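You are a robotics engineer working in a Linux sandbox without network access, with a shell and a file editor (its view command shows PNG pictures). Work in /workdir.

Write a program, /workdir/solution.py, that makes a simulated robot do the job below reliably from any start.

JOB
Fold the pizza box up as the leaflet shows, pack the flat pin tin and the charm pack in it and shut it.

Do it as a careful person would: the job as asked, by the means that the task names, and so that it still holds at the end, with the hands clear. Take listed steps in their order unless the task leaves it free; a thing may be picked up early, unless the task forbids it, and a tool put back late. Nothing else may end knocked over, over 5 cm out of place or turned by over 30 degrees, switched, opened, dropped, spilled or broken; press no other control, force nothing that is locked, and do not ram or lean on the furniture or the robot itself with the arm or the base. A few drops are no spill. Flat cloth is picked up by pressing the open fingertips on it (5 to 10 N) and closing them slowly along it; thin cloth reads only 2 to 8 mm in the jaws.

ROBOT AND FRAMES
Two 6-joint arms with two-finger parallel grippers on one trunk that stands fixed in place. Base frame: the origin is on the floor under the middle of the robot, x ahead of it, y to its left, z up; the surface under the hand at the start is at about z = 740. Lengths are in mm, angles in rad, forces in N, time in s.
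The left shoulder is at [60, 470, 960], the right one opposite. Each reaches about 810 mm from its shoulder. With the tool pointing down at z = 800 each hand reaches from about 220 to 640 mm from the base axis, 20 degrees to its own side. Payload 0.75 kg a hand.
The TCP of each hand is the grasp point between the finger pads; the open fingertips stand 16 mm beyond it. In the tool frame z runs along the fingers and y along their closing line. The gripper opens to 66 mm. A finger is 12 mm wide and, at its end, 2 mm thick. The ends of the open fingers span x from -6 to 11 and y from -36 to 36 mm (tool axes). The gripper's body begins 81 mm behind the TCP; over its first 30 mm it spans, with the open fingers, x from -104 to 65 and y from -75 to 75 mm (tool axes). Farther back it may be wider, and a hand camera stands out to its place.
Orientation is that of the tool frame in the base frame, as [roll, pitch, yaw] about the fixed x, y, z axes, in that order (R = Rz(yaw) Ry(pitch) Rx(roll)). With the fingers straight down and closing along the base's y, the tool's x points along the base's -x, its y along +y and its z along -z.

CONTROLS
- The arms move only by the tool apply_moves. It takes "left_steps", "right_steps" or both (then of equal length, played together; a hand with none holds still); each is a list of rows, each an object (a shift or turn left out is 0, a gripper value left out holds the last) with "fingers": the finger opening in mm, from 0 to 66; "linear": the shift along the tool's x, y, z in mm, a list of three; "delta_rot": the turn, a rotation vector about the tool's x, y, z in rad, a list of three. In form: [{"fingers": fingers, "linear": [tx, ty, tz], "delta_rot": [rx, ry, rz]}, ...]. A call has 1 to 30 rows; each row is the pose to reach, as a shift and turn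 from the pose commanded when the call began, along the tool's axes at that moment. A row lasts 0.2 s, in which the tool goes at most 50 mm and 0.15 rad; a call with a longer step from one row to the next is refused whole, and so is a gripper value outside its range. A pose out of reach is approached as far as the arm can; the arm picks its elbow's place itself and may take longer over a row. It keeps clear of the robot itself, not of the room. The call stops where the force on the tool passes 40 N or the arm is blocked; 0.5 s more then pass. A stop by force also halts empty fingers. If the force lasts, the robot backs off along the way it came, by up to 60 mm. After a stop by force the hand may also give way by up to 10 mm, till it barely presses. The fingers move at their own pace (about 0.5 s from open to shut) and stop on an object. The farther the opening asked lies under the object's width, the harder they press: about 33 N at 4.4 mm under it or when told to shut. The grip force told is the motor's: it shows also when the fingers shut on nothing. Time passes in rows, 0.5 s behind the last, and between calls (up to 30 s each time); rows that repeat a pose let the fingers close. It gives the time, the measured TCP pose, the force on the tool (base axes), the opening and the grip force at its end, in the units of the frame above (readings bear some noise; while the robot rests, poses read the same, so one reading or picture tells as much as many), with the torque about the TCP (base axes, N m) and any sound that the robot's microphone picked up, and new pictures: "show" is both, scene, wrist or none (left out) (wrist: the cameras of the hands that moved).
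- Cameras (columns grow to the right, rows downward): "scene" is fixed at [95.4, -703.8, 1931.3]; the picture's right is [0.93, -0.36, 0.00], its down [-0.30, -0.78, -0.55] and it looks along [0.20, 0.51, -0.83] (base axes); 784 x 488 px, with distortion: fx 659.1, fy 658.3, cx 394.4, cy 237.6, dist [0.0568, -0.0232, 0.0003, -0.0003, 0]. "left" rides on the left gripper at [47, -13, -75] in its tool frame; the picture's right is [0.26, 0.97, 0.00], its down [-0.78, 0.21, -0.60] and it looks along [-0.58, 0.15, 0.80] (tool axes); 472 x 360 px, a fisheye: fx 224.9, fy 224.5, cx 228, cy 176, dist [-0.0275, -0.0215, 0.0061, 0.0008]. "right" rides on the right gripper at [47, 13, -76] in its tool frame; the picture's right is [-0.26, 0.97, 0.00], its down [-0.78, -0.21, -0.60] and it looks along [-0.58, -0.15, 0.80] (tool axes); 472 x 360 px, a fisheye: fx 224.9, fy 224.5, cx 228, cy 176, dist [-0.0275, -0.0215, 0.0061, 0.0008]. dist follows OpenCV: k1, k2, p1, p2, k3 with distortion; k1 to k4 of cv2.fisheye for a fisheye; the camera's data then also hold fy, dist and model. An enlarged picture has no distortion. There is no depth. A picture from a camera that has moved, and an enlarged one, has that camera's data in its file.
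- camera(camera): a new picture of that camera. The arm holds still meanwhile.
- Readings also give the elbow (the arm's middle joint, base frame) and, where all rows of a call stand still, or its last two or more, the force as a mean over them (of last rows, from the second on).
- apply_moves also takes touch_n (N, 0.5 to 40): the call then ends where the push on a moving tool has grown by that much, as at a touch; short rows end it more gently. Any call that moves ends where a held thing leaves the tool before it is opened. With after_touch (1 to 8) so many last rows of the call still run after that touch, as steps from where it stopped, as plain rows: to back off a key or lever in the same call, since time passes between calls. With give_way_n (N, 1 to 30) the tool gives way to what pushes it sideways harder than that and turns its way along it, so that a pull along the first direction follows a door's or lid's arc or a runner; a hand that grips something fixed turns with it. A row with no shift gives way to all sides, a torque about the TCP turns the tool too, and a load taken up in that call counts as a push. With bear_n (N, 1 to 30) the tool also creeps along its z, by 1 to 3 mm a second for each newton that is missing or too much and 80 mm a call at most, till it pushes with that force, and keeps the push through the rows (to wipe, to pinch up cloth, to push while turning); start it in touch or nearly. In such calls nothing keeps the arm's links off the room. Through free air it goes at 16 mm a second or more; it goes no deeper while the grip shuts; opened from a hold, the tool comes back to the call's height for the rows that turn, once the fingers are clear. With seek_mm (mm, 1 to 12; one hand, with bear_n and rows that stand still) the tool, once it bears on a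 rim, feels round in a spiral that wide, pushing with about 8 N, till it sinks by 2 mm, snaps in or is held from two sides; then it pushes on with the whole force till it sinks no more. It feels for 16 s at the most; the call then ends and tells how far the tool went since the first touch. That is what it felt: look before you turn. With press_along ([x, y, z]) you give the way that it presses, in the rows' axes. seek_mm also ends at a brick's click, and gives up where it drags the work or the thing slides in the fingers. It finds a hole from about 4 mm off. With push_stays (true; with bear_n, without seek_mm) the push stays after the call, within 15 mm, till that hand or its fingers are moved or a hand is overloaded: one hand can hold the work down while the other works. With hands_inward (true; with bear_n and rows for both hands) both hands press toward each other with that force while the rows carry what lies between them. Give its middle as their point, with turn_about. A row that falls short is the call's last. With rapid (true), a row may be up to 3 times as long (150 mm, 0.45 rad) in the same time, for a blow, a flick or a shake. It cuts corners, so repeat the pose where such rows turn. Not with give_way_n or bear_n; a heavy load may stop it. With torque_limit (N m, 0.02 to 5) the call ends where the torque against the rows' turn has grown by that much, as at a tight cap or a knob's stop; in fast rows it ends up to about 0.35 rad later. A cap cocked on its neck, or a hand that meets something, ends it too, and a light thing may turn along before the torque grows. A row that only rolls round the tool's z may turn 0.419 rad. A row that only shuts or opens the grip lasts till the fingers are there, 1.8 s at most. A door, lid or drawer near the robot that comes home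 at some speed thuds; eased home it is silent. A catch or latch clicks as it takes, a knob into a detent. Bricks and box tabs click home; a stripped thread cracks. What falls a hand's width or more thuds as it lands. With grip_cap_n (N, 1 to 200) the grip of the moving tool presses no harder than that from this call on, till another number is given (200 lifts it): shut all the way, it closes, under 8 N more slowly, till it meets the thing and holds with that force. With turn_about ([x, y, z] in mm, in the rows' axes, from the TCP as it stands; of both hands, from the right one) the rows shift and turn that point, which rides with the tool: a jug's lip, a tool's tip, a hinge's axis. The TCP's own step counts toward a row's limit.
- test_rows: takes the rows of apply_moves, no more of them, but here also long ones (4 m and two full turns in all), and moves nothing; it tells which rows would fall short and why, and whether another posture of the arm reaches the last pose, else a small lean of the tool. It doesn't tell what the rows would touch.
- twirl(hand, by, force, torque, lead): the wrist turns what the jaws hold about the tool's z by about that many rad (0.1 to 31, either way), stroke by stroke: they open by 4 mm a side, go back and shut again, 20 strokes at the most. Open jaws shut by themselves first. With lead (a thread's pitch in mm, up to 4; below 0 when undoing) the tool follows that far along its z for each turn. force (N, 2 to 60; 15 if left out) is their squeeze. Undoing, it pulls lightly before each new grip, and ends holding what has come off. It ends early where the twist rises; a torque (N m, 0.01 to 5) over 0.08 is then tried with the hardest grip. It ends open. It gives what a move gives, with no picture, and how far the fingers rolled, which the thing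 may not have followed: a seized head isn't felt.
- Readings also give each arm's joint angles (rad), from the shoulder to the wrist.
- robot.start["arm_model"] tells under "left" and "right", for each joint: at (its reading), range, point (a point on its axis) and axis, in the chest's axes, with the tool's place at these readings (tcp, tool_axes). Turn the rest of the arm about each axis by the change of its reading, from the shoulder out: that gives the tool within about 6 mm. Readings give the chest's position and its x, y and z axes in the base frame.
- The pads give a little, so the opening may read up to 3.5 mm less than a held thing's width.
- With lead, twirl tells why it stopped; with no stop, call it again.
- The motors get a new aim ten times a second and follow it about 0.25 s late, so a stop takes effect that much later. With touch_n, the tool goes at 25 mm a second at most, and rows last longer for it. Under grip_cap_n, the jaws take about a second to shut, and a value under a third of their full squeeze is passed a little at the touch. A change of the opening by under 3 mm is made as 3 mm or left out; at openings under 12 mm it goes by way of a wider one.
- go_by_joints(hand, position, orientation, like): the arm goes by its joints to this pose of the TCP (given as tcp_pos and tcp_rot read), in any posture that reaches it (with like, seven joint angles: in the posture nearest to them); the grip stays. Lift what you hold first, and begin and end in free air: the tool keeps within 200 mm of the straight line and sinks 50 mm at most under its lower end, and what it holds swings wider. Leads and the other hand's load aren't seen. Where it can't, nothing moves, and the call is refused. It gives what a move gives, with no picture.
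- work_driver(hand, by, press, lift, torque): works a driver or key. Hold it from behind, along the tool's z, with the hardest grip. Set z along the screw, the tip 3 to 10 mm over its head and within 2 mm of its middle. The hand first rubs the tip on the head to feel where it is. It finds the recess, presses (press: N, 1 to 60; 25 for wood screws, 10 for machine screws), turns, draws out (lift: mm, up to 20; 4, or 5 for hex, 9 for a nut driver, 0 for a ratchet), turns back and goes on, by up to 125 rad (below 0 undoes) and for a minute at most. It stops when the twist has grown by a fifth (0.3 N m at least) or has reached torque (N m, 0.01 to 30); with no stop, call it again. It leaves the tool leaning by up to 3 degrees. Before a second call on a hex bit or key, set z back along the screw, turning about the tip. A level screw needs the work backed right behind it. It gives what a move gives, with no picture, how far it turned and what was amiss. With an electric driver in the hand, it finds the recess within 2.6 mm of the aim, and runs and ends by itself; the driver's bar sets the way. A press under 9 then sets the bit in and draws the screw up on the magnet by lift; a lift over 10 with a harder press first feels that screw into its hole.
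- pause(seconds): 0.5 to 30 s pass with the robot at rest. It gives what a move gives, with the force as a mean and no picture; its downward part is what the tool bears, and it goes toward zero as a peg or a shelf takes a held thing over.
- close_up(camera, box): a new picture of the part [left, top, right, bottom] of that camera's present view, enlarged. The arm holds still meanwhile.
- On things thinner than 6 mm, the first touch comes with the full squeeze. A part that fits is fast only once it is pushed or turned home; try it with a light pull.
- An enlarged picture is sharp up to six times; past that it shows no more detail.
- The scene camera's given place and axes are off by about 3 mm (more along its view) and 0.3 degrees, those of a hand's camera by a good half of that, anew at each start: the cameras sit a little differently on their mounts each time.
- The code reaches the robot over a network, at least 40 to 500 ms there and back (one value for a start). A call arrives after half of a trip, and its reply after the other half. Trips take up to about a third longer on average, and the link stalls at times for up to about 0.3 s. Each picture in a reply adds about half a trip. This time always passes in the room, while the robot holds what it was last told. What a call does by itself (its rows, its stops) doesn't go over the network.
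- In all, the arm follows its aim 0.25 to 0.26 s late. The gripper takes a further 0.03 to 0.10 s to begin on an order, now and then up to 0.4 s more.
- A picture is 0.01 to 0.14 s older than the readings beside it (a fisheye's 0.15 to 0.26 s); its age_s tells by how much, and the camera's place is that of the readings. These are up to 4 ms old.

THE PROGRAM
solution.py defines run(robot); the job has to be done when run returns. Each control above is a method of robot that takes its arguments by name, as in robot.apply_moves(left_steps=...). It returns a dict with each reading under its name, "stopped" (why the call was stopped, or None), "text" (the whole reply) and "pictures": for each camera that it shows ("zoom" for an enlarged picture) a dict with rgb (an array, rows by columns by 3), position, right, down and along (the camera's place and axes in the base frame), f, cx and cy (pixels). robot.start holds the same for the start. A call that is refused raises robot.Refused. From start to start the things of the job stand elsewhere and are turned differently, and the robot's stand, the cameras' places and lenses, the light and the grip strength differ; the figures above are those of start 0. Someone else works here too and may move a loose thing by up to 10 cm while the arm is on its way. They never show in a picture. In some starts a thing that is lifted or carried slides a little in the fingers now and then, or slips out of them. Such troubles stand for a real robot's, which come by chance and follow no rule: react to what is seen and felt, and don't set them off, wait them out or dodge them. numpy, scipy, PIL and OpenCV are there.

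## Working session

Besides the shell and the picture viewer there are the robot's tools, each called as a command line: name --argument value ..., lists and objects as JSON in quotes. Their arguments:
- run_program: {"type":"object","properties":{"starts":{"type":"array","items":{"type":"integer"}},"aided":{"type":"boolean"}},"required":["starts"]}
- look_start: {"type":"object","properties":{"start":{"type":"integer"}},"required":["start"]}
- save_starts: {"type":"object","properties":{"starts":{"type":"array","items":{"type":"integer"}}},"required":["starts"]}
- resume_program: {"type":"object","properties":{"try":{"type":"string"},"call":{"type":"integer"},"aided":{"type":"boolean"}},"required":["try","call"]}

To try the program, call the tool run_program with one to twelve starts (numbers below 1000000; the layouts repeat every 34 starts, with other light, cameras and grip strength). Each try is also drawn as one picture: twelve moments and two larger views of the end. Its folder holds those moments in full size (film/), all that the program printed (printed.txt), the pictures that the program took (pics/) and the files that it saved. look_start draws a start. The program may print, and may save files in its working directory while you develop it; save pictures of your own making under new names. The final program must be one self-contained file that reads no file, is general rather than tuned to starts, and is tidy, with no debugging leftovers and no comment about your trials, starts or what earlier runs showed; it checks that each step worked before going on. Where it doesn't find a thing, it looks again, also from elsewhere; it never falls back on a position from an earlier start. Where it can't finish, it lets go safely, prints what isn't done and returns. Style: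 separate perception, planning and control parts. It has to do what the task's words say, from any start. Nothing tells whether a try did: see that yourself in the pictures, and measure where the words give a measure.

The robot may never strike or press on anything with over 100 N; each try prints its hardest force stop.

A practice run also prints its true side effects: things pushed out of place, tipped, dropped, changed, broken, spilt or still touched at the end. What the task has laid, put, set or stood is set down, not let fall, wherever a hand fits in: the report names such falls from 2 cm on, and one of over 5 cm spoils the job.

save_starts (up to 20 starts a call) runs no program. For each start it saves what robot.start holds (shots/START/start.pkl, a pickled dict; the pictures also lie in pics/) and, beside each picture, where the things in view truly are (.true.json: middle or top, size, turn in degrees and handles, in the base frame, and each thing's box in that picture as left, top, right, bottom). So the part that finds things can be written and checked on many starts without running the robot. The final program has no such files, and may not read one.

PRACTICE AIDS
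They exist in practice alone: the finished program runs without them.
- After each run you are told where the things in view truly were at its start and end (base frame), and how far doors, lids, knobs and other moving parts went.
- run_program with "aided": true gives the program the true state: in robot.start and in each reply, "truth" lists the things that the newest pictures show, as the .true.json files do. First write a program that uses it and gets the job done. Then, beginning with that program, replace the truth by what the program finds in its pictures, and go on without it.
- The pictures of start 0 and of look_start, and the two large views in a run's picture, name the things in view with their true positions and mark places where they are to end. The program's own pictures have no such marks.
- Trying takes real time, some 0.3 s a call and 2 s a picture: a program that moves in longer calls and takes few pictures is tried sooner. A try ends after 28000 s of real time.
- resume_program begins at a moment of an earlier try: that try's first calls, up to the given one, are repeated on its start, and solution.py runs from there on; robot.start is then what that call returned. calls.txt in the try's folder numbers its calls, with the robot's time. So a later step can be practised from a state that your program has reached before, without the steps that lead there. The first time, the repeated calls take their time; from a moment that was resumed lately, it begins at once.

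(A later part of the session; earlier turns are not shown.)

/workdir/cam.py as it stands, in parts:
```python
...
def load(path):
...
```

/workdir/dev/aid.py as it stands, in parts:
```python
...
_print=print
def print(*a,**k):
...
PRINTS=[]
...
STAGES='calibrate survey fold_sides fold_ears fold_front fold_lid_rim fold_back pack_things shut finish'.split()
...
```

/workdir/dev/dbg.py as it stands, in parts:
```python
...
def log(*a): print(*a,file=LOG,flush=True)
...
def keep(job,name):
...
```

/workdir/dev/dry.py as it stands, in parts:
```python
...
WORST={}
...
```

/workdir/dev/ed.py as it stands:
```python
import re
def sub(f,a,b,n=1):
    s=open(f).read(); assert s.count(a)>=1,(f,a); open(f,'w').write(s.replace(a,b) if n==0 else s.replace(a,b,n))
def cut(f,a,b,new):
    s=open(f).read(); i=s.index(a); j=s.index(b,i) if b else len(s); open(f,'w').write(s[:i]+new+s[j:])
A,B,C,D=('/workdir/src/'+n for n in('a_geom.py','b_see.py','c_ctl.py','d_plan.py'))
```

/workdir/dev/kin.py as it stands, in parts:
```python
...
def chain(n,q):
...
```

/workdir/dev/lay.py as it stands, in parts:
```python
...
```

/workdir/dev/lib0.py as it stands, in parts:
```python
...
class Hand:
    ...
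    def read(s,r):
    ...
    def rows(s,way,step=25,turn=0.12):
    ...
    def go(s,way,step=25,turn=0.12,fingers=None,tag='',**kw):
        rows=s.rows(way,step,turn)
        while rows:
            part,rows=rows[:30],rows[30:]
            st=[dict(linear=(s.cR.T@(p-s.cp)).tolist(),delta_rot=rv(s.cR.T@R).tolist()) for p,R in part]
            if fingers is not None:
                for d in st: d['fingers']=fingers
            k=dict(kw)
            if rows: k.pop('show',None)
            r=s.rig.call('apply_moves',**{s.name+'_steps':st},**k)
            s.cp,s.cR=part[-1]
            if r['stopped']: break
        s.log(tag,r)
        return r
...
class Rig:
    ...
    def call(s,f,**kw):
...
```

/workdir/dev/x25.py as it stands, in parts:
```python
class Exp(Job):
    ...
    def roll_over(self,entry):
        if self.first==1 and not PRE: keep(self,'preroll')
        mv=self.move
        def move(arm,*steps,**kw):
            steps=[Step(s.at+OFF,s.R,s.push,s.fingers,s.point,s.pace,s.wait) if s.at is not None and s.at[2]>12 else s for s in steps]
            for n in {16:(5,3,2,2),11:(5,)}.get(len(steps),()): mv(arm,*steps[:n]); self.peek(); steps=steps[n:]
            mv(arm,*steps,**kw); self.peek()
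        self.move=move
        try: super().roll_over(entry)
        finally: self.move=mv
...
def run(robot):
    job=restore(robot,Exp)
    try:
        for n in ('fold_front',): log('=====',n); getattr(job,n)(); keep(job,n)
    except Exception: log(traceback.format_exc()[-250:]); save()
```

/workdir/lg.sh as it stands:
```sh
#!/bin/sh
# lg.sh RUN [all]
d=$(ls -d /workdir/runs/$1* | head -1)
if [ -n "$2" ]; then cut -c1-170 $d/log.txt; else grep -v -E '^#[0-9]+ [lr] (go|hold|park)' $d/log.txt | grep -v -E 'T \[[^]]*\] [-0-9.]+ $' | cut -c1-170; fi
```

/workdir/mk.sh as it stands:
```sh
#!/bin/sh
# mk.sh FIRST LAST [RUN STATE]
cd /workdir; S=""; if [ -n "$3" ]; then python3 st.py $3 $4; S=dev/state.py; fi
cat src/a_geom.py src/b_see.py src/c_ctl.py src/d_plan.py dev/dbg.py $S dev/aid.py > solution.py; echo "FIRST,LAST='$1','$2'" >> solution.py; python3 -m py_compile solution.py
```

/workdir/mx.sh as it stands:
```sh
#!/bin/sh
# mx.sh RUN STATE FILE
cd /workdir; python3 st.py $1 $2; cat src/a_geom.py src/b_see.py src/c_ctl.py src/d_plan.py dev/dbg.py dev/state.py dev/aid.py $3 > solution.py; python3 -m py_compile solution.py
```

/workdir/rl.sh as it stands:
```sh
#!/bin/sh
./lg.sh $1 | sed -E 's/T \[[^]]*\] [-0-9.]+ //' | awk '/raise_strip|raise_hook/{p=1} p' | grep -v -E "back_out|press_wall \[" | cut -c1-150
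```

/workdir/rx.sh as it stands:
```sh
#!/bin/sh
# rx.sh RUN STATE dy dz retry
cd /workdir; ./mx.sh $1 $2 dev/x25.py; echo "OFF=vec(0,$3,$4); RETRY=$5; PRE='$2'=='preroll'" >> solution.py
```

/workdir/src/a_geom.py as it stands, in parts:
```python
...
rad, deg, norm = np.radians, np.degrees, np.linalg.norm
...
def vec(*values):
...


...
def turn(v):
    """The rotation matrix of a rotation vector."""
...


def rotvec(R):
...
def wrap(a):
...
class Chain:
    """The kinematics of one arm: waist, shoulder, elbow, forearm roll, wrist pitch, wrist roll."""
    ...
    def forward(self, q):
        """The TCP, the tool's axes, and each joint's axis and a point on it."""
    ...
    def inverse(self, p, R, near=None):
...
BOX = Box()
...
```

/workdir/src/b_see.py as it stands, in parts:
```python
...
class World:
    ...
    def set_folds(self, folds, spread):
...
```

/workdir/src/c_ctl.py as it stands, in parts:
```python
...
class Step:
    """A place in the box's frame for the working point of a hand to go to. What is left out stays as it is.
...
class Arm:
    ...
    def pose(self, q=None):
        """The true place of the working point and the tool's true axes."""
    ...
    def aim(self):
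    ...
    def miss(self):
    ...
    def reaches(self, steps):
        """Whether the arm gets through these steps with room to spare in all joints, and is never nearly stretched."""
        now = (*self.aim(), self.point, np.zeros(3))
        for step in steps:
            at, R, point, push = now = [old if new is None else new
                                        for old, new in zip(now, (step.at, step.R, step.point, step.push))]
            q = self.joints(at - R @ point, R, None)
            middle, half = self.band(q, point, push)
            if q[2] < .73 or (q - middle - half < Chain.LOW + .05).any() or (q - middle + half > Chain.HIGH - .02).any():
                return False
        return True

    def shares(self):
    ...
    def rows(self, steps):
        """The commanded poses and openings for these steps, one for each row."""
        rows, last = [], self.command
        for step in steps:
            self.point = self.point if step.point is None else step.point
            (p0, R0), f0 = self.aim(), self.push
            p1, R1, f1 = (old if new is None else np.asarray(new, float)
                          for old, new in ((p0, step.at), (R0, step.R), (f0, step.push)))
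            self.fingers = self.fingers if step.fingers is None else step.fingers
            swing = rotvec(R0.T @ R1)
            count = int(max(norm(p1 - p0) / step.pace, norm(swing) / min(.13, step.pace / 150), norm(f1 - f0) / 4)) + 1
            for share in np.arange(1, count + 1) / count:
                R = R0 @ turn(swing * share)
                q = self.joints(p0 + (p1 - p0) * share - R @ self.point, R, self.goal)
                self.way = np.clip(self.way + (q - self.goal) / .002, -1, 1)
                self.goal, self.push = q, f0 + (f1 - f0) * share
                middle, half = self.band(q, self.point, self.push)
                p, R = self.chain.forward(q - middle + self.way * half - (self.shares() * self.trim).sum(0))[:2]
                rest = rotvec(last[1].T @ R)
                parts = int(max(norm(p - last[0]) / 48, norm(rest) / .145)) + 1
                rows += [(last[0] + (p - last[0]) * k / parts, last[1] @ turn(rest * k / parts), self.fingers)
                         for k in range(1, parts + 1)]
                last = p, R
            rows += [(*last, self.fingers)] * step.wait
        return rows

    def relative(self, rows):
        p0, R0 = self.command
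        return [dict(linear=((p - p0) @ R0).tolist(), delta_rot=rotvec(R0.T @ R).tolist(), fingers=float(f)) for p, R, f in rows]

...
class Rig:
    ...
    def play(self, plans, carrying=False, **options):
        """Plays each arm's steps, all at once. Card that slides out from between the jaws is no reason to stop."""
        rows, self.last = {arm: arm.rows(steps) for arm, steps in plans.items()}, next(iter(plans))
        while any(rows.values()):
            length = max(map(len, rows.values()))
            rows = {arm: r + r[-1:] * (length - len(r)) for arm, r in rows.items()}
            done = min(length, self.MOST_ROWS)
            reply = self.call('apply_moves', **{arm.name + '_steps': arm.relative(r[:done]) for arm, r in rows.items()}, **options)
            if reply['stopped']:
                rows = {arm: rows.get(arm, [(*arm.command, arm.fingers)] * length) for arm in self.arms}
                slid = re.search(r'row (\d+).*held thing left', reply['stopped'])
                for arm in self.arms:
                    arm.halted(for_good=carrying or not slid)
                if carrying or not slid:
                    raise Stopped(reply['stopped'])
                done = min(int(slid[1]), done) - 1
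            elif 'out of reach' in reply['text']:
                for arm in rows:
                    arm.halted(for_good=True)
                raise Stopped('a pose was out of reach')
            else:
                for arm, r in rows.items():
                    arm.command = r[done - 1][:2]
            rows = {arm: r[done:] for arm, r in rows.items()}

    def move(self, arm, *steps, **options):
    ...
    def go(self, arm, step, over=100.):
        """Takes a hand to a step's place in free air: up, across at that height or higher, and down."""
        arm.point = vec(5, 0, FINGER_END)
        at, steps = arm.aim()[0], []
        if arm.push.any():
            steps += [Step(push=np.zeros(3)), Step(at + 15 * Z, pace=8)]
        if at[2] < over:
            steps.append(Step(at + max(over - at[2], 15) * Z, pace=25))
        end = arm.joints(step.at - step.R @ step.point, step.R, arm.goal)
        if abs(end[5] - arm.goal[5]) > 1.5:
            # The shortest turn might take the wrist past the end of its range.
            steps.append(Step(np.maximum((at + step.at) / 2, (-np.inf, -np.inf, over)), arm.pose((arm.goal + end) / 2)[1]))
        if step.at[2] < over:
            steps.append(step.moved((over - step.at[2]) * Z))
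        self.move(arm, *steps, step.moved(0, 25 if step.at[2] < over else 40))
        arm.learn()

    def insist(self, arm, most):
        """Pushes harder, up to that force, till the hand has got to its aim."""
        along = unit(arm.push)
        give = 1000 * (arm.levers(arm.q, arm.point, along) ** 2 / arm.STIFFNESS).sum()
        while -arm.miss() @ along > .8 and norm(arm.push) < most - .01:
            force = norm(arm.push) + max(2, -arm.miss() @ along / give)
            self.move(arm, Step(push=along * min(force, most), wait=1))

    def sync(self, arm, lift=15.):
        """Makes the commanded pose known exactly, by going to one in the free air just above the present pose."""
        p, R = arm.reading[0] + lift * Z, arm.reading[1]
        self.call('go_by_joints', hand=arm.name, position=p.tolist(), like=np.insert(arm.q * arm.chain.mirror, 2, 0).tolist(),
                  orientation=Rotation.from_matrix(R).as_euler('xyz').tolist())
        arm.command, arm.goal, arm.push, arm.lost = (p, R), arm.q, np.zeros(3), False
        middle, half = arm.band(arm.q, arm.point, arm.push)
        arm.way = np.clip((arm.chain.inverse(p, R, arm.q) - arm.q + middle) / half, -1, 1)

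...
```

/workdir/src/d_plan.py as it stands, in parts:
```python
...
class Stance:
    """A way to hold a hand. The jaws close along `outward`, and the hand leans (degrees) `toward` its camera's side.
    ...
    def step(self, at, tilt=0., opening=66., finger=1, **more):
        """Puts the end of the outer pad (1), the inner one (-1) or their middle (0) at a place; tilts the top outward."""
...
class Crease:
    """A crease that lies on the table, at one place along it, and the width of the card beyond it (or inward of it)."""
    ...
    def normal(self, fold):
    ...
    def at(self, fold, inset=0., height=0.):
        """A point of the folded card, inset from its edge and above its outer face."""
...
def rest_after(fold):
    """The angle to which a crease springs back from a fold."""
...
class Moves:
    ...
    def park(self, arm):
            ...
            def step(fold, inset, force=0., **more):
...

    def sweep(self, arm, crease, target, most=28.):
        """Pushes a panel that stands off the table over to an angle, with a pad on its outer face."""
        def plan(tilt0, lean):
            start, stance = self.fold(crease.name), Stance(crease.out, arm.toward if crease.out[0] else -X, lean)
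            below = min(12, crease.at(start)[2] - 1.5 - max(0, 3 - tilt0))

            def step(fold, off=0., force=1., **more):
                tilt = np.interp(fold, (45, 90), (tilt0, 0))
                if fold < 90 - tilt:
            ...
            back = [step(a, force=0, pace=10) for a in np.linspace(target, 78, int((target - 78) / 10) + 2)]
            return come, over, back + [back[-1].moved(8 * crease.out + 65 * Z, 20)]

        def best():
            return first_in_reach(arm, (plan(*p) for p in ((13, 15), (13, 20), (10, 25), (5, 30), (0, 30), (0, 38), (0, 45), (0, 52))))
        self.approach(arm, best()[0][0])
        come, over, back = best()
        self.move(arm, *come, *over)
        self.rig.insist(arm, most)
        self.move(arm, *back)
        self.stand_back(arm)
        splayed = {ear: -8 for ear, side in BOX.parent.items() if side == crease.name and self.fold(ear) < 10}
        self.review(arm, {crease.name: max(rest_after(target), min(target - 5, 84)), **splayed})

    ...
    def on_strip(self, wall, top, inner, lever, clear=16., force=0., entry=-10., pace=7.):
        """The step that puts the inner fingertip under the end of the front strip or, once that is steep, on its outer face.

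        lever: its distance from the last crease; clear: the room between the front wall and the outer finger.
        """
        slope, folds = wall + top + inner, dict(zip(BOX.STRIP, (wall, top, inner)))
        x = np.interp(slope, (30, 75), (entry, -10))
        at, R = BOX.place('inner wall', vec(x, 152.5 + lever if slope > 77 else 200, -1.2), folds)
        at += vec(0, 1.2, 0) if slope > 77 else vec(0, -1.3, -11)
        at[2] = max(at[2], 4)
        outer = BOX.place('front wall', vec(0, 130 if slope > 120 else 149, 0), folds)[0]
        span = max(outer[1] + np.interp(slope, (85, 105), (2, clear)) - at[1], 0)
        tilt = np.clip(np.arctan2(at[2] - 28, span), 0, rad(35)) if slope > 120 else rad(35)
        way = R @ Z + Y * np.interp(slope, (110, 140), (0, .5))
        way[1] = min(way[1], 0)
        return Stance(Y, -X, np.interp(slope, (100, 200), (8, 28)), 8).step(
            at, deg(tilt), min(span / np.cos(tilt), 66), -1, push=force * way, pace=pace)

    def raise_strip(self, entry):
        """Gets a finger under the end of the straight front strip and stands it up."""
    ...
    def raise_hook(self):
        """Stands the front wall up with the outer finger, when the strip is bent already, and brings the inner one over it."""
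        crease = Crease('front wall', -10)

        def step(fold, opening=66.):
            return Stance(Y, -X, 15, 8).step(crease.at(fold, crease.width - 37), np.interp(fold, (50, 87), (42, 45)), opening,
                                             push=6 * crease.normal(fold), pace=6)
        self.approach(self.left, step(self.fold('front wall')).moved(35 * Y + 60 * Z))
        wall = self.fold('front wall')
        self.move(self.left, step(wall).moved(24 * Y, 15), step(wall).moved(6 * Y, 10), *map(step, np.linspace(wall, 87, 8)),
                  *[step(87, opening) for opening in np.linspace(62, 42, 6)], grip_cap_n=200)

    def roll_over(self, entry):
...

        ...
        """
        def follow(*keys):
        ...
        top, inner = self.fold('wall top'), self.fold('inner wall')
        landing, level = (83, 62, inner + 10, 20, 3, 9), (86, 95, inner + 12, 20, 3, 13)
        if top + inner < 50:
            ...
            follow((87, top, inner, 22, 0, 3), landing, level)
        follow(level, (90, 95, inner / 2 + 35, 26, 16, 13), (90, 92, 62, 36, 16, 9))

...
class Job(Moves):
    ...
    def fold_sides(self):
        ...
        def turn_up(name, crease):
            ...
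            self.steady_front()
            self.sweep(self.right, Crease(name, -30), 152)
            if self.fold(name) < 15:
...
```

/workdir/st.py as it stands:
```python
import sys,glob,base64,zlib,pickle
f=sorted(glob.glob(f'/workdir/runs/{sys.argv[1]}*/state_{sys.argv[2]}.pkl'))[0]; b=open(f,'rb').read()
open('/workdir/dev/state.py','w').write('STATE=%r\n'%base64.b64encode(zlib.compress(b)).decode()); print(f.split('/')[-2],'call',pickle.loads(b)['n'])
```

```bash
cd /workdir && ./rl.sh 110 | head -40; ./lg.sh 109_start15 all | sed -n '/^#7[0-9] /p;/refused/p' | cut -c1-130;  ./lg.sh 109_start12 all | sed -n '/^#23[6-9] /,/^#247/p' | cut -c1-230
```

```text
  #211 S13 raise_strip l n248 q0.69 E [ 0.2 -0.6  0.3] 
#213 l raise_strip [-10.  93.  93.] err [2.2 0.3 1.5] F [-8. 10.  3.] o 22.0
      [88.5, 7.4, 6.5, 89.3, 89.3, 80.5, 81.8]
#217 l follow [-10.  80.  71.] err [1.4 0.5 4.2] F [2. 3. 9.] o 35.6
      [92.9, 24.4, 12.6, 107.0, 110.2, 80.2, 81.4]
#221 l follow [-10.  80.  68.] err [1.2 0.7 3. ] F [2. 2. 9.] o 33.2
      [92.9, 28.9, 11.9, 107.0, 110.2, 80.2, 81.4]
#225 l follow [-10.  81.  65.] err [1.3 0.4 3.8] F [2. 2. 9.] o 30.4
      [92.9, 31.7, 11.7, 107.1, 110.2, 80.2, 81.4]
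#229 l follow [-10.  77.  59.] err [ 1.3 -0.5  4.6] F [ 3. -2. 12.] o 34.4
      [92.7, 50.3, 11.7, 106.5, 109.3, 80.2, 81.3]
#233 l follow [-10.  74.  49.] err [ 2.2 -0.3 10.6] F [-7. 10. 20.] o 37.2
      [92.6, 58.0, 16.5, 106.5, 108.0, 81.7, 81.4]
#237 l follow [-10.  69.  35.] err [ 3.9 -1.1 20.9] F [-12.  23.  23.] o 44.0
      [91.9, 64.6, 21.6, 106.5, 109.6, 84.3, 84.4]
#241 l follow [-10.  72.  19.] err [ 5.8 -7.8 33.9] F [-8. 13. 27.] o 40.3
      [91.3, 69.1, 24.7, 106.5, 109.8, 86.8, 86.9]
PRINT Trying again to fold the front wall and latch it: the strip did not roll over
  #250 S14 take_stock l n360 q0.71 h0.71 ALT E [-0.7  0.8  0. ] front ear-=106(-25) front wall=52(-8) wall top=38(+13) inner wall=11(+2)
  #252 S15 take_stock r n533 q0.79 h0.88 E [-0.1  1.5  0.2] front ear-=84(-3) front wall=52(-7) wall top=38(+10)
  #255 S16 hold r n191 q0.74 E [-0.5  0.6  0.1] front wall=52(-7) wall top=38(+9)
  #259 S17 sweep l n207 q0.83 E [-0.5 -0.5 -0.1] front wall=52(-7) wall top=38(+9)
#260 l sweep [92. 60. 39.] err [-2.6 -0.8 -1.3] F [ 22. -16.  -7.] o 66.0
#261 l sweep [111.  60. 103.] err [1.1 3.3 2.6] F [ 1. -2. -6.] o 66.0
  #264 S18 sweep l n376 q0.72 h0.81 E [-0.7 -0.2 -0. ] front wall=52(-6) wall top=38(+10)
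  #267 S19 sweep l n197 q0.84 E [-0.2 -0.2 -0.1] front wall=52(-6) wall top=38(+10)
#268 l sweep [92. 60. 39.] err [-2.3 -0.9 -2.8] F [ 21. -14.  -9.] o 66.0
#269 l sweep [111.  60. 103.] err [ 0.4 -0.9  1.9] F [-0. -1. -6.] o 66.0
  #272 S20 sweep l n370 q0.70 h0.87 E [-0.5  0.3  0.1] front wall=52(-6) wall top=38(+10)
== state preroll at call 272 clock 401.5
  #275 S21 raise_hook l n170 q0.79 E [ 0.3 -1.6  0.2] wall top=38(+6)
#276 l raise_hook [-10. 116.  33.] err [-0.3 -8.2  8. ] F [-3.  6.  3.] o 66.0
      [80.3, 38.1, 11.3, 87.5, 88.3, 80.7, 81.9]
#280 l raise_hook [-10. 107.  37.] err [-0.7 -5.8  5. ] F [-5. 12.  6.] o 66.0
      [90.1, 37.3, 11.3, 94.3, 93.6, 80.7, 81.9]
#284 l raise_hook [-10. 100.  38.] err [-0.3 -3.8  3.5] F [-8. 18. 10.] o 66.0
      [96.7, 37.1, 11.3, 141.5, 126.0, 79.2, 75.3]
#288 l raise_hook [-10. 100.  38.] err [-1.5 -2.5  0.8] F [1. 0. 4.] o 58.0
      [94.9, 39.8, 11.3, 115.8, 109.3, 76.4, 73.0]
#292 l raise_hook [-10. 100.  38.] err [-3.  -2.3  0.2] F [ 3. -2.  3.] o 42.5
#70 l hold [-116.   10.    3.] err [-0.1 -1.4 -0.3] F [ 2. -4. 24.] o 23.9
#71 r go [ 95. -30. 107.] err [-2.   0.6 -1.7] F [-15.  -8.   0.] o 35.6
#74 r take_wall [ 95. -30.  27.] err [-2.2 -0.  -3.3] F [-0. -0.  3.] o 1.9
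#75 r tip_base [ 93. -30.  36.] err [-48.3  -2.5  97.7] F [1. 0. 1.] o 0.0
PRINT Trying again to crease the side walls: a call was refused: row 1 steps farther than a row can; nothing moved
#76 r back_out [ 93. -30.  36.] err [-0.4  2.6 -1.4] F [-15.  -7.   3.] o 8.1
#77 r go [ -20. -270.  150.] err [-0.8  3.  -0.8] F [12.  2. -2.] o 65.7
#79 l back_out [-116.   11.    3.] err [-0.1 -2.5  0.6] F [0. 3. 6.] o 31.9
#236 l latch [-10.  98.  17.] err [-2.8  0.5 -4.6] F [  8. -17.  -4.] o 8.2
#238 l latch [-10. 131.  77.] err [ 2.4 -1.7  1.4] F [ 1.  1. -6.] o 65.9
  !#239  | eft hand out of reach, approached as far as the arm can: row 10 (row 10: joint 4, 6 at its end (1 is at the shoulder); short by 11.0 mm and 0.122 rad)
#239 l go [-18. 203. 131.] err [0. 0. 0.] F [  8. -10.  -3.] o 65.9
PRINT Trying again to fold the front wall and latch it: a pose was out of reach
#240 l back_out [-18. 203. 131.] err [-0.1 -0.2  8. ] F [  9. -11.  -2.] o 65.9
  !#241  | left hand out of reach, approached as far as the arm can: row 5 (row 5: the arm can't take that pose from this posture; short by 2.0 mm and 0.07 rad)
#241 l go [-14. 225. 144.] err [0. 0. 0.] F [  8. -10.  -3.] o 65.9
PRINT Trying again to get the left hand clear: a pose was out of reach
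#242 l back_out [-14. 225. 144.] err [ 1.  -0.6  1.1] F [ 1. -2. -0.] o 65.9
  !#243  | eft hand out of reach, approached as far as the arm can: row 1 (row 1: the arm can't take that pose from this posture; short by 14.0 mm and 0.122 rad)
#243 l go [-14. 224. 145.] err [0. 0. 0.] F [ 2. -1. -2.] o 65.9
PRINT Trying again to get the left hand clear: a pose was out of reach
#244 l back_out [-14. 224. 145.] err [ 2.  -2.2  3.2] F [-4.  6.  2.] o 65.9
#245 l go [-20. 270. 150.] err [2.7 0.7 3. ] F [-9.  8. -1.] o 65.9
#247 r back_out [ -24. -274.  157.] err [0.3 0.8 0.5] F [ 3. -0. -2.] o 65.9
```

```bash
cd /workdir && ./rl.sh 110 | sed -n '41,100p' | grep -v -E "sweep|hold" | cut -c1-130; grep -n "state" runs/110_start15/log.txt; cat dev/dbg.py st.py | head -50
```

```text
      [94.6, 45.1, 12.4, 112.3, 112.6, 76.0, 73.0]
#296 l follow [-10.  79.  62.] err [-0.  -1.2  0.2] F [ 5. -4.  9.] o 31.6
      [89.2, 56.1, 15.5, 107.4, 110.7, 77.0, 75.0]
#300 l follow [-10.  75.  45.] err [ 0.9 -3.7 13.3] F [-12.  17.  20.] o 32.2
      [93.8, 60.7, 17.3, 107.4, 121.2, 81.1, 80.1]
#304 l follow [-10.  70.  33.] err [ 2.9 -3.3 23.2] F [-14.  24.  24.] o 42.2
      [93.2, 63.6, 19.7, 107.4, 122.8, 82.9, 82.5]
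#308 l follow [-10.  72.  19.] err [ 5.6 -8.9 35.8] F [-6.  7. 34.] o 40.9
      [92.5, 64.7, 23.3, 107.4, 123.5, 84.6, 84.4]
PRINT Trying again to fold the front wall and latch it: the strip did not roll over
  #317 S22 take_stock l n358 q0.72 h0.77 E [-1.4  1.   0.4] front ear-=107(-25) front wall=53(-8) wall top=38(+8)
  #319 S23 take_stock r n519 q0.78 h0.74 E [-0.4  1.8  0.1] front ear-=84(-2) front wall=53(-7) wall top=38(+7)
== state preroll at call 355 clock 481.5
  #358 S33 raise_strip l n182 q0.76 E [-0.2 -0.6  0.3] 
#359 l raise_strip [-10.  62.  75.] err [ 2.2 -1.6  5.6] F [-8. 10.  6.] o 62.6
      [84.5, 50.6, 14.1, 88.9, 88.5, 80.7, 81.9]
#363 l follow [-10.  72.  60.] err [-0.2 -2.2  4.9] F [ 3. -4.  8.] o 44.6
      [82.9, 58.0, 23.5, 88.3, 88.3, 82.3, 82.3]
#367 l follow [-10.  77.  61.] err [-1.8  0.3 -2.3] F [ 3. -8.  1.] o 37.2
      [82.5, 63.9, 26.0, 88.3, 88.3, 83.7, 83.7]
#371 l follow [-10.  79.  62.] err [-2.1  0.3 -3.4] F [ 4. -8.  0.] o 31.9
      [82.3, 65.0, 25.1, 88.3, 88.3, 83.9, 83.9]
#375 l follow [-10.  76.  55.] err [-2.  -1.2  2.4] F [-2. -1.  7.] o 35.6
      [87.5, 65.6, 21.0, 94.6, 94.6, 84.3, 84.3]
#379 l follow [-10.  75.  45.] err [-1.9 -3.7  6.7] F [-5.  7. 11.] o 33.5
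      [90.8, 73.3, 24.8, 94.6, 98.5, 87.2, 87.2]
#383 l follow [-10.  70.  33.] err [-0.9 -0.1  4.4] F [-6. 11.  9.] o 44.6
      [89.2, 97.2, 27.8, 94.6, 91.5, 90.2, 90.2]
#387 l follow [-10.  72.  19.] err [-1.2 -5.8  7.6] F [ 3. -5.  8.] o 41.9
      [89.4, 97.7, 39.1, 94.6, 90.4, 90.2, 90.2]
#392 l latch [-10.  98.  17.] err [-0.5 -3.9  2.3] F [  7. -17.  -1.] o 8.4
#394 l latch [-10. 131.  77.] err [ 0.5 -0.   1.1] F [ 2.  0. -6.] o 66.0
  #397 S34 latch l n415 q0.71 h0.93 E [ 0.8 -0.5 -0.2] side-=89(-0) side+=89(-0) front ear-=95(-11) front wall=90(-1) wall top=77(
  #400 S35 press_wall l n288 q0.66 E [-0.2  0.5  0.2] front ear-=90(-6)
  !#401  | heard: click, click
  #404 S36 press_wall l n305 q0.74 h0.99 E [-0.1  1.2  0.2] front ear-=90(-6) wall top=91(-1) inner wall=89(+1)
== state fold_front at call 404 clock 539.0
43:== state preroll at call 208 clock 334.6
84:== state preroll at call 272 clock 401.5
139:== state preroll at call 355 clock 481.5
169:== state fold_front at call 404 clock 539.0


# ---- development helpers
import pickle, time, traceback, inspect
from collections import namedtuple
np.set_printoptions(precision=1, suppress=True, linewidth=170)
LOG=open('log.txt','w')
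def log(*a): print(*a,file=LOG,flush=True)
TRUTH={}; SEEN={}; NCALL=[0]; SHOTS=[]; MOVES=[]; CLOCK=[0]
def note(r):
    for x in r.get('truth') or []: TRUTH[x['name'].replace('pizza box ','')]=x
_call=Rig.call
def call(self,control,**kw):
    r=_call(self,control,**kw); NCALL[0]+=1; note(r); self.reply=r; CLOCK[0]=r.get('clock',CLOCK[0])
    extra=' | '.join(l for l in r['text'].split('\n') if not l.startswith(('clock','left_','right_','chest','left joints','right joints','stops so far')))
    if r.get('stopped') or (extra and control not in ('camera','close_up')): log(f'  !#{NCALL[0]}',(r.get('stopped') or '')[:70],'|',extra[-150:])
    return r
Rig.call=call
_play=Rig.play
def play(self,plans,**kw):
    tag=next((f.function for f in inspect.stack(0)[1:] if f.function not in ('move','play')),'')
    try: _play(self,plans,**kw)
    finally:
        for a in plans:
            F=vec(*self.reply.get(a.name+'_wrist_force',[0,0,0]))
            MOVES.append(dict(n=NCALL[0],tag=tag,hand=a.name,q=a.q,goal=a.goal,way=a.way,trim=a.trim,cmd=a.chain.inverse(*a.command,a.q),push=a.push,F=F,point=a.point))
            log(f"#{NCALL[0]} {a.name[0]} {tag} {a.aim()[0].round()} err {a.miss()} F {F.round()} o {a.opening}")
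Rig.play=play
def save():
    for s in SHOTS:
        if 'rgb' in s['pic']: s['pic']=dict(s['pic']); s['pic']['png']=cv2.imencode('.png',np.asarray(s['pic'].pop('rgb')),[cv2.IMWRITE_PNG_COMPRESSION,1])[1].tobytes()
    pickle.dump(SHOTS,open('shots.pkl','wb')); pickle.dump(MOVES,open('moves.pkl','wb'))
def keep(job,name):
    w=job.world
    pickle.dump(dict(n=NCALL[0],world={k:v for k,v in vars(w).items() if k!='chains'},arms=[{k:v for k,v in vars(a).items() if k not in ('world','chain')} for a in job.rig.arms],truth=dict(TRUTH),
        job={k:({tuple(t):p for t,p in v.items()} if k=='things' else v) for k,v in vars(job).items() if k not in ('world','rig','left','right','move')}),open(f'state_{name}.pkl','wb')); log(f'== state {name} at call {NCALL[0]} clock {CLOCK[0]}'); save()
def restore(robot,cls):
    import base64,zlib
    d=pickle.loads(zlib.decompress(base64.b64decode(STATE))); w=World(); vars(w).update(d['world']); rig=Rig.__new__(Rig); rig.robot,rig.world,rig.reply,rig.clicks=robot,w,robot.start,0
    rig.arms=[]
    for s in d['arms']:
        a=Arm.__new__(Arm); a.lost=False; vars(a).update(s); a.world=w; a.chain=w.chains[a.name]; rig.arms.append(a)
    job=cls.__new__(cls); vars(job).update(d['job']); job.world,job.rig,job.move=w,rig,rig.move; job.left,job.right=rig.arms; NCALL[0]=d['n']; TRUTH.update(d['truth']); return job
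def tname(n):
    s={'+':'left ','-':'right '}.get(n[-1],''); n=n.rstrip('+-')
    return s+{'wing':'lid wing','flap':'lid flap','base':'pizza box'}.get(n,n)
def true_state(things):
    ang={n:TRUTH[tname(n)]['now'] if tname(n) in TRUTH else 0. for n in BOX.parent}
    poses=BOX.poses(ang); A=[];C=[]
    for n in BOX.names:
```

```bash
cd /workdir && python3 - <<'EOF'
import pickle,numpy as np,glob,collections
np.set_printoptions(precision=2,suppress=True,linewidth=170)
for m in pickle.load(open('runs/109_start12/moves.pkl','rb')):
    if m['hand']=='left' and (189<=m['n']<=195 or 226<=m['n']<=246): print(m['n'],m['tag'],m['q'],(m['q']-m['goal'])[3:])
lo=collections.defaultdict(list)
for f in glob.glob('runs/09[45]*/moves.pkl')+glob.glob('runs/109*/moves.pkl'):
    M=pickle.load(open(f,'rb'))
    for i,m in enumerate(M):
        tag=m['tag'] if m['tag']!='go' else 'go>'+next((k['tag'] for k in M[i:] if k['tag']!='go'),'')
        if m['q'][4]<.4: lo[m['hand'],tag].append(round(float(m['q'][4]),2))
for k,v in lo.items(): print(k,len(v),sorted(v)[:6])
EOF
```

```text
189 go [-0.65  0.43  2.01 -1.15  0.38  0.24] [-0.01 -0.    0.  ]
193 raise_strip [-0.85  0.58  1.62 -0.66  0.42 -0.44] [0. 0. 0.]
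194 follow [-1.02  0.67  1.66  0.96  0.19 -2.14] [-0.01  0.02  0.01]
195 follow [-1.12  0.89  1.2   0.54  0.89 -1.5 ] [ 0.01 -0.01 -0.01]
226 go [-0.85  0.43  1.9  -1.24  0.17  0.09] [ 0.02 -0.01 -0.03]
229 raise_hook [-0.9   0.65  1.74 -1.93  0.17  0.72] [ 0.01  0.01 -0.02]
232 follow [-1.1   0.81  1.33 -2.59 -0.79  1.53] [-0.01  0.    0.  ]
233 follow [-1.12  0.9   1.17 -2.61 -0.97  1.62] [-0.    0.01 -0.  ]
236 latch [-1.13  0.92  1.17 -2.61 -0.98  1.62] [-0.  0.  0.]
238 latch [-1.12  0.8   1.15 -2.65 -1.08  1.7 ] [-0.01 -0.02  0.01]
239 go [-0.9   0.34  1.74 -3.06 -0.75  3.05] [0. 0. 0.]
240 back_out [-0.9   0.32  1.75 -3.06 -0.74  3.06] [-0.  0.  0.]
241 go [-0.85  0.14  2.19 -2.64 -0.04  2.83] [0. 0. 0.]
242 back_out [-0.84  0.14  2.19 -2.58 -0.03  2.77] [ 0.07  0.   -0.06]
243 go [-0.84  0.14  2.19 -2.5  -0.03  2.7 ] [0. 0. 0.]
244 back_out [-0.84  0.14  2.19 -2.58 -0.01  2.79] [-0.09  0.02  0.09]
245 go [-0.69  0.22  1.82 -0.28  0.89  0.92] [-0.02 -0.01  0.02]
('left', 'calibrate') 12 [0.18, 0.22, 0.28, 0.28, 0.3, 0.33]
('right', 'calibrate') 25 [0.11, 0.12, 0.13, 0.13, 0.13, 0.15]
('left', 'lift_edge') 28 [0.29, 0.3, 0.3, 0.31, 0.32, 0.33]
('right', 'go>turn_ear') 14 [0.25, 0.26, 0.26, 0.27, 0.27, 0.27]
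('left', 'go>turn_ear') 14 [0.18, 0.21, 0.23, 0.24, 0.24, 0.24]
('right', 'tip_base') 23 [0.26, 0.26, 0.27, 0.27, 0.3, 0.3]
('left', 'roll_over') 14 [0.11, 0.13, 0.13, 0.15, 0.15, 0.16]
('left', 'pack') 33 [0.0, 0.03, 0.17, 0.17, 0.18, 0.18]
('left', 'back_out') 8 [-0.74, -0.03, -0.01, 0.01, 0.02, 0.03]
('left', 'go>pack') 6 [0.27, 0.38, 0.38, 0.38, 0.39, 0.39]
('left', 'go>roll_over') 3 [0.31, 0.37, 0.39]
('right', 'lift_edge') 6 [0.37, 0.38, 0.38, 0.39, 0.39, 0.39]
('right', 'turn_ear') 1 [0.39]
('right', 'go>tip_base') 1 [0.39]
('left', 'go>raise_strip') 3 [0.31, 0.36, 0.38]
('left', 'follow') 7 [-0.97, -0.79, 0.03, 0.18, 0.19, 0.2]
('right', 'take_wall') 5 [0.28, 0.3, 0.34, 0.34, 0.35]
('right', 'go>take_wall') 1 [0.39]
('left', 'go>raise_hook') 3 [0.15, 0.17, 0.24]
('left', 'raise_hook') 3 [0.15, 0.17, 0.21]
('left', 'latch') 2 [-1.08, -0.98]
('left', 'go>back_out') 5 [-0.75, -0.04, -0.03, 0.0, 0.02]
```

```bash
cd /workdir && cat dev/dry.py; python3 - <<'EOF'
import pickle,numpy as np,glob,collections
lo=collections.defaultdict(list)
for f in glob.glob('runs/09[45]*/moves.pkl')+glob.glob('runs/109*/moves.pkl'):
    M=pickle.load(open(f,'rb'))
    for i,m in enumerate(M):
        tag=m['tag'] if m['tag']!='go' else 'go>'+next((k['tag'] for k in M[i:] if k['tag']!='go'),'')
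        q=m['q']; g=q[4]*(np.cos(q[3])+.5*abs(np.sin(q[3])))
        if g<.25: lo[m['hand'],tag].append(round(float(g),2))
for k,v in lo.items(): print(k,len(v),sorted(v)[:6])
EOF
```

```text
import sys,os,pickle,json,glob; os.chdir('/tmp'); exec(open('/workdir/solution.py').read()); exec(open('/workdir/dev/lay.py').read().split("if __name__")[0])
class Fake:
    Refused=KeyError; start=pickle.load(open('/workdir/shots/22/start.pkl','rb'))
WORST={}
def fplay(self,plans,**kw):
    tag=next((f.function for f in inspect.stack(0)[1:] if f.function not in ('move','play','go','approach')),'')
    for a,steps in plans.items():
        for s in steps:
            q0=a.goal; rows=a.rows([s]); a.command=rows[-1][:2]; WORST['rows']=WORST.get('rows',0)+len(rows)
            c=a.chain.inverse(*a.command,a.goal)
            if a.goal[2]<.6 or (c<Chain.LOW+.03).any() or (c>Chain.HIGH-.015).any(): _print('  LIMIT',tag,a.name,a.aim()[0],a.goal.round(2).tolist())
            WORST[tag,a.name]=min(WORST.get((tag,a.name),9),a.goal[2])
        a.q=a.goal; a.opening=max(a.fingers,GRIP[0]); self.clicks+=1
Rig.play=fplay; GRIP=[2.2]
Rig.insist=Rig.sync=lambda *a: None
class Dry(Job):
    def look(self,arm,expected=(),**k): self.world.set_folds(dict(expected),1); return SimpleNamespace(share=lambda *a:1,confirms=lambda *a:1,as_expected=1)
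    def feel(self,*a): pass
    def find(self,*thing,from_here=True): pass
    def spot(self): return {}
    def pack(self,thing,x):
        GRIP[0]=thing.width; super().pack(thing,x); GRIP[0]=2.2; self.things[thing]=self.world.box()
    def recover(self): raise Unfinished('recover')
def things(n):
    T=layout(n); return {t:(vec(*T[t.name]['centre']),rot_z(rad(T[t.name]['yaw']))) for t in THINGS}
if __name__=='__main__':
    job=Dry(Fake()); job.world.set_box(vec(440,-40,0),(1,1)); job.things=things(4); job.park(job.left); job.park(job.right)
    for p in job.LOOKOUTS: job.look_out(job.left,*p)
    job.look_out(job.right,420,-420)
    for name in STAGES[1:-1]: getattr(job,name)()
    _print({k:round(float(v),2) for k,v in WORST.items() if v<.8 or k=='rows'})
    for n in range(34 if len(sys.argv)>1 else 0):
        try: job.things=things(n); job.pack_things()
        except (KeyError,Unfinished) as e: _print(n,repr(e))
('left', 'calibrate') 2 [0.2, 0.24]
('right', 'calibrate') 14 [0.1, 0.11, 0.12, 0.12, 0.15, 0.15]
('right', 'tip_base') 15 [0.13, 0.14, 0.15, 0.17, 0.17, 0.2]
('left', 'roll_over') 12 [0.1, 0.13, 0.14, 0.16, 0.17, 0.17]
('left', 'lower_lid') 20 [0.15, 0.16, 0.19, 0.19, 0.2, 0.2]
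('left', 'back_out') 7 [-0.01, -0.01, -0.0, 0.01, 0.02, 0.22]
('left', 'pack') 16 [0.0, 0.03, 0.06, 0.06, 0.09, 0.11]
('right', 'lower_lid') 3 [0.22, 0.23, 0.24]
('right', 'raise_lid') 2 [0.22, 0.23]
('left', 'go>turn_ear') 3 [0.19, 0.21, 0.24]
('left', 'go>roll_over') 1 [0.24]
('left', 'press_wall') 4 [0.17, 0.22, 0.24, 0.24]
('left', 'follow') 5 [-0.0, 0.19, 0.19, 0.2, 0.23]
('right', 'take_wall') 3 [0.12, 0.18, 0.19]
('left', 'go>raise_strip') 1 [0.24]
('left', 'go>raise_hook') 3 [0.13, 0.14, 0.2]
('left', 'raise_hook') 3 [-0.0, 0.02, 0.08]
('left', 'go>back_out') 4 [-0.0, -0.0, 0.02, 0.02]
```

```bash
cd /workdir && python3 - <<'EOF'
exec(open('dev/ed.py').read())
# control
sub(C,'''"""Whether the arm gets through these steps with room to spare in all joints, and is never nearly stretched."""''','''"""Whether the arm gets through these steps with room to spare in all joints, and with elbow and wrist well bent."""''')
sub(C,'''            if q[2] < .73 or (q - middle - half < Chain.LOW + .05).any() or (q - middle + half > Chain.HIGH - .02).any():
                return False''','''            straight = q[2] < .73 or q[4] * (np.cos(q[3]) + abs(np.sin(q[3])) / 2) < .15
            if straight or (q - middle - half < Chain.LOW + .05).any() or (q - middle + half > Chain.HIGH - .02).any():
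                return False''')
cut(C,"                p, R = self.chain.forward(q - middle + self.way","    def relative(","""                pose = self.chain.forward(q - middle + self.way * half - (self.shares() * self.trim).sum(0))[:2]
                rows += self.bridge(last, *pose, self.fingers)
                last = pose
            rows += [(*last, self.fingers)] * step.wait
        return rows

    @staticmethod
    def bridge(last, p, R, fingers):
        \"\"\"As many rows as it takes to get from one commanded pose to another.\"\"\"
        swing = rotvec(last[1].T @ R)
        count = int(max(norm(p - last[0]) / 48, norm(swing) / .145)) + 1
        return [(last[0] + (p - last[0]) * k / count, last[1] @ turn(swing * k / count), fingers) for k in range(1, count + 1)]

""")
sub(C,"""            rows = {arm: r[done:] for arm, r in rows.items()}
""","""            rows = {arm: arm.bridge(arm.command, *r[done]) + r[done + 1:] for arm, r in rows.items() if r[done:]}
""")
sub(C,"        while any(rows.values()):","        while rows:")
sub(C,"""            steps.append(Step(at + max(over - at[2], 15) * Z, pace=25))
""","""            steps.append(Step(at + max(over - at[2], 15) * Z, pace=25))
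        if arm.goal[4] < 0:
            self.move(arm, *steps, Step(wait=1))
            self.sync(arm, 30)
            steps = []
""")
sub(C,'''        """Makes the commanded pose known exactly, by going to one in the free air just above the present pose."""
        p, R = arm.reading[0] + lift * Z, arm.reading[1]
        self.call('go_by_joints', hand=arm.name, position=p.tolist(), like=np.insert(arm.q * arm.chain.mirror, 2, 0).tolist(),
''','''        """Makes the commanded pose known exactly, and bends the wrist the usual way, by going to a pose just above the present one."""
        p, R = arm.reading[0] + lift * Z, arm.reading[1]
        posture = np.insert(arm.chain.inverse(p, R) * arm.chain.mirror, 2, 0)
        self.call('go_by_joints', hand=arm.name, position=p.tolist(), like=posture.tolist(),
''')
sub(C,'''    def insist(self, arm, most):
        """Pushes harder, up to that force, till the hand has got to its aim."""''','''    def insist(self, arm, most, beyond=0.):
        """Pushes harder, up to that force, till the hand has got to its aim or that far beyond it."""''')
sub(C,'''        while -arm.miss() @ along > .8 and norm(arm.push) < most - .01:
            force = norm(arm.push) + max(2, -arm.miss() @ along / give)
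''','''        while beyond - arm.miss() @ along > .8 and norm(arm.push) < most - .01:
            force = norm(arm.push) + np.clip((beyond - arm.miss() @ along) / give, 2, 6)
''')
# planning
sub(D,"def sweep(self, arm, crease, target, most=28.):","def sweep(self, arm, crease, target, most=28., beyond=0.):")
sub(D,"self.rig.insist(arm, most)\n","self.rig.insist(arm, most, beyond)\n")
sub(D,"{crease.name: max(rest_after(target), min(target - 5, 84)), **splayed}","{crease.name: max(rest_after(target + beyond), min(target - 5, 86)), **splayed}")
sub(D,"splayed = {ear: -8 for","splayed = {ear: -12 for")
sub(D,"self.sweep(self.right, Crease(name, -30), 152)","self.sweep(self.right, Crease(name, -30), 152, 30, 5)")
sub(D,"""        tilt = np.clip(np.arctan2(at[2] - 28, span), 0, rad(35)) if slope > 120 else rad(35)
""","""        tilt = np.clip(deg(np.arctan2(at[2] - 34, span)), 0, 33) if slope > 120 else 35
""")
sub(D,"""        return Stance(Y, -X, np.interp(slope, (100, 200), (8, 28)), 8).step(
            at, deg(tilt), min(span / np.cos(tilt), 66), -1, push=force * way, pace=pace)
""","""        return Stance(Y, -X, 28 - .57 * tilt, 8).step(at, tilt, min(span / np.cos(rad(tilt)), 66), -1, push=force * way, pace=pace)
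""")
sub(D,"""            return Stance(Y, -X, 15, 8).step(crease.at(fold, crease.width - 37), np.interp(fold, (50, 87), (42, 45)), opening,
                                             push=6 * crease.normal(fold), pace=6)""","""            return self.BEFORE.step(crease.at(fold, crease.width - 39), 36, opening, push=4 * crease.normal(fold), pace=6)""")
sub(D,"np.linspace(wall, 87, 8)),","np.linspace(wall, 85, 8)),")
sub(D,"step(87, opening) for opening in np.linspace(62, 42, 6)]","step(85, opening) for opening in np.linspace(62, 42, 6)]")
cut(D,"        landing, level = (83","        follow(level, (90, 95","""        level = 86, 95, inner + 12, 22, 3, 13
        if top + inner < 30:
            self.raise_strip(entry)
            follow((90, top + 6, inner + 6, 36, 16, 4), (90, top / 2 + 40, inner + 10, 22, 16, 9), (90, 72, inner + 10, 22, 10, 10),
                   (83, 46, inner + 8, 22, 5, 2), (85, 70, inner + 10, 22, 3, 10), level)
        else:
            self.raise_hook()
            follow((85, top, inner, 22, 0, 3), (85, 70, inner + 10, 22, 3, 10), level)
""")
sub('dev/x25.py',"{16:(5,3,2,2),11:(5,)}","{26:(10,5,5),11:(5,)}")
sub('dev/dry.py',"            WORST[tag,a.name]=","""            for r in rows:
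                q=a.chain.inverse(r[0],r[1]); g=q[4]*(np.cos(q[3])+.5*abs(np.sin(q[3]))); SING[tag,a.name]=min(SING.get((tag,a.name),9),g)
            WORST[tag,a.name]=""")
sub('dev/dry.py',"WORST={}","WORST={}; SING={}")
sub('dev/dry.py',"except (KeyError,Unfinished) as e: _print(n,repr(e))","except (KeyError,Unfinished) as e: _print(n,repr(e))\n    _print({k:round(float(v),2) for k,v in SING.items() if v<.22})")
sub('dev/dry.py',"    for name in STAGES[1:-1]: getattr(job,name)()","    for name in STAGES[1:-1]:\n        getattr(job,name)()\n        if name=='fold_ears': job.world.set_folds(dict(zip(BOX.STRIP,(50,50,15))),1); job.roll_over(-10); job.world.set_folds(dict.fromkeys(BOX.STRIP,0),1)")
EOF
./mk.sh calibrate finish; python3 dev/dry.py all | tail -12
```

```text
{'rows': 2547.0, ('sweep', 'right'): 0.73, ('stand_back', 'left'): 0.72, ('sweep', 'left'): 0.73}
{('take_wall', 'right'): 0.21, ('tip_base', 'right'): 0.16, ('turn_ear', 'right'): 0.2, ('pack', 'left'): 0.15, ('lower_lid', 'left'): 0.2}
```

```bash
cd /workdir && python3 - <<'EOF'
exec(open('dev/ed.py').read())
sub('dev/x25.py',"if self.first==1 and not PRE: keep(self,'preroll')","if not PRINTS and not PRE: keep(self,'preroll')")
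sub('dev/x25.py',"getattr(job,n)(); keep(job,n)\n","""getattr(job,n)(); keep(job,n)
        if not PRE:
            a=job.left; job.rig.go(a,Stance(Y,-X,28,8).step((-10,131,100))); q=a.q.copy(); q[3]=wrap(q[3]+np.pi); q[4]*=-1; q[5]=wrap(q[5]+np.pi); p,R=a.reading
            job.rig.call('go_by_joints',hand='left',position=p.tolist(),like=np.insert(q*a.chain.mirror,2,0).tolist(),orientation=Rotation.from_matrix(R).as_euler('xyz').tolist())
            a.command,a.goal=(p,R),a.q; log('flip',a.q); job.move(a,Step(vec(-10,131,77))); job.park(a); log('unflip',a.q)
""")
EOF
./rx.sh 109_start15 fold_ears 0 0 1
```

```text
109_start15 call 154
```

resume_program --try "109_start15" --call 154 --aided true

```text
start 15: the program ran to its end; ended at 394 s after 109 calls; force stops 0; side effects: swap box is still touched; picture: runs/111_start15/film.png
truly, at the start (base frame, mm): pizza box middle [390.0, -90.0, 741.0], turned 180.0 degrees; flat pin tin middle [503.0, 258.0, 756.0], turned 107.0 degrees; pizza box inside top [390.0, -92.0, 743.0], turned 180.0 degrees; charm pack middle [415.0, 224.0, 756.0], turned 116.0 degrees; pizza box right side middle [274.0, -90.0, 741.0], turned to 0.0 degrees (shut 90.0, open 0.0); pizza box right front ear middle [274.0, 32.0, 741.0], turned to -0.0 degrees (shut 90.0, open 0.0); pizza box right back ear middle [274.0, -211.0, 741.0], turned to 0.0 degrees (shut 90.0, open 0.0); pizza box front wall middle [390.0, 31.0, 741.0], turned to -0.0 degrees (shut 90.0, open 0.0); pizza box wall top middle [390.0, 59.0, 741.0], turned to -0.0 degrees (shut 90.0, open 0.0); pizza box back wall middle [390.0, -212.0, 741.0], turned to -0.0 degrees (shut 90.0, open 0.0); pizza box inner wall middle [390.0, 86.0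, 741.0], turned to 0.0 degrees (shut 90.0, open 0.0); pizza box left side middle [506.0, -90.0, 741.0], turned to 0.0 degrees (shut 90.0, open 0.0); pizza box left front ear middle [506.0, 32.0, 741.0], turned to -0.0 degrees (shut 90.0, open 0.0); pizza box right lid wing middle [284.0, -331.0, 741.0], turned to 0.0 degrees (shut 90.0, open 0.0); pizza box left back ear middle [506.0, -211.0, 741.0], turned to 0.0 degrees (shut 90.0, open 0.0); pizza box lid middle [390.0, -328.0, 741.0], turned to 0.0 degrees (shut 90.0, open 0.0)
truly, at the end (base frame, mm): pizza box middle [399.0, -101.0, 741.0], turned -180.0 degrees; flat pin tin middle [503.0, 258.0, 756.0], turned 107.0 degrees; pizza box inside top [399.0, -103.0, 743.0], turned -180.0 degrees; charm pack middle [415.0, 224.0, 756.0], turned 116.0 degrees; pizza box back wall middle [399.0, -222.0, 742.0], turned to 1.4 degrees (shut 90.0, open 0.0); pizza box right back ear middle [331.0, -196.0, 770.0], turned to 85.3 degrees (shut 90.0, open 0.0); pizza box left back ear middle [467.0, -196.0, 770.0], turned to 85.7 degrees (shut 90.0, open 0.0); pizza box right front ear middle [332.0, -5.0, 770.0], turned to 84.0 degrees (shut 90.0, open 0.0); pizza box right side middle [303.0, -101.0, 766.0], turned to 81.6 degrees (shut 90.0, open 0.0); pizza box left side middle [494.0, -101.0, 766.0], turned to 81.8 degrees (shut 90.0, open 0.0); pizza box inner wall middle [398.0, 12.0, 805.0], turned to 48.8 degrees (shut 90.0, open 0.0); pizza box wall top middle [398.0, 27.0, 783.0], turned to 29.5 degrees (shut 90.0, open 0.0); pizza box front wall middle [398.0, 11.0, 761.0], turned to 51.2 degrees (shut 90.0, open 0.0); pizza box left front ear middle [464.0, -7.0, 770.0], turned to 88.3 degrees (shut 90.0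, open 0.0); pizza box lid middle [399.0, -338.0, 742.0], turned to -1.7 degrees (shut 90.0, open 0.0); pizza box right lid wing middle [293.0, -342.0, 743.0], turned to 1.4 degrees (shut 90.0, open 0.0)
truly, parts that move: pizza box right side turns from 90 (shut) to 0 (open) degrees: 0 at the start, 0 to 92 on the way, 81.6 at the end; pizza box right front ear turns from 90 (shut) to 0 (open) degrees: -0 at the start, -0 to 105.5 on the way, 84 at the end; pizza box right back ear turns from 90 (shut) to 0 (open) degrees: 0 at the start, 0 to 85.3 on the way, 85.3 at the end; pizza box front wall turns from 90 (shut) to 0 (open) degrees: -0 at the start, -0 to 92.3 on the way, 51.2 at the end; pizza box wall top turns from 90 (shut) to 0 (open) degrees: -0 at the start, -0 to 57.5 on the way, 29.5 at the end; pizza box back wall turns from 90 (shut) to 0 (open) degrees: -0 at the start, -0 to 1.4 on the way, 1.4 at the end; pizza box inner wall turns from 90 (shut) to 0 (open) degrees: 0 at the start, 0 to 91.8 on the way, 48.8 at the end; pizza box left side turns from 90 (shut) to 0 (open) degrees: 0 at the start, 0 to 92 on the way, 81.8 at the end
Trying again to fold the front wall and latch it: test
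```

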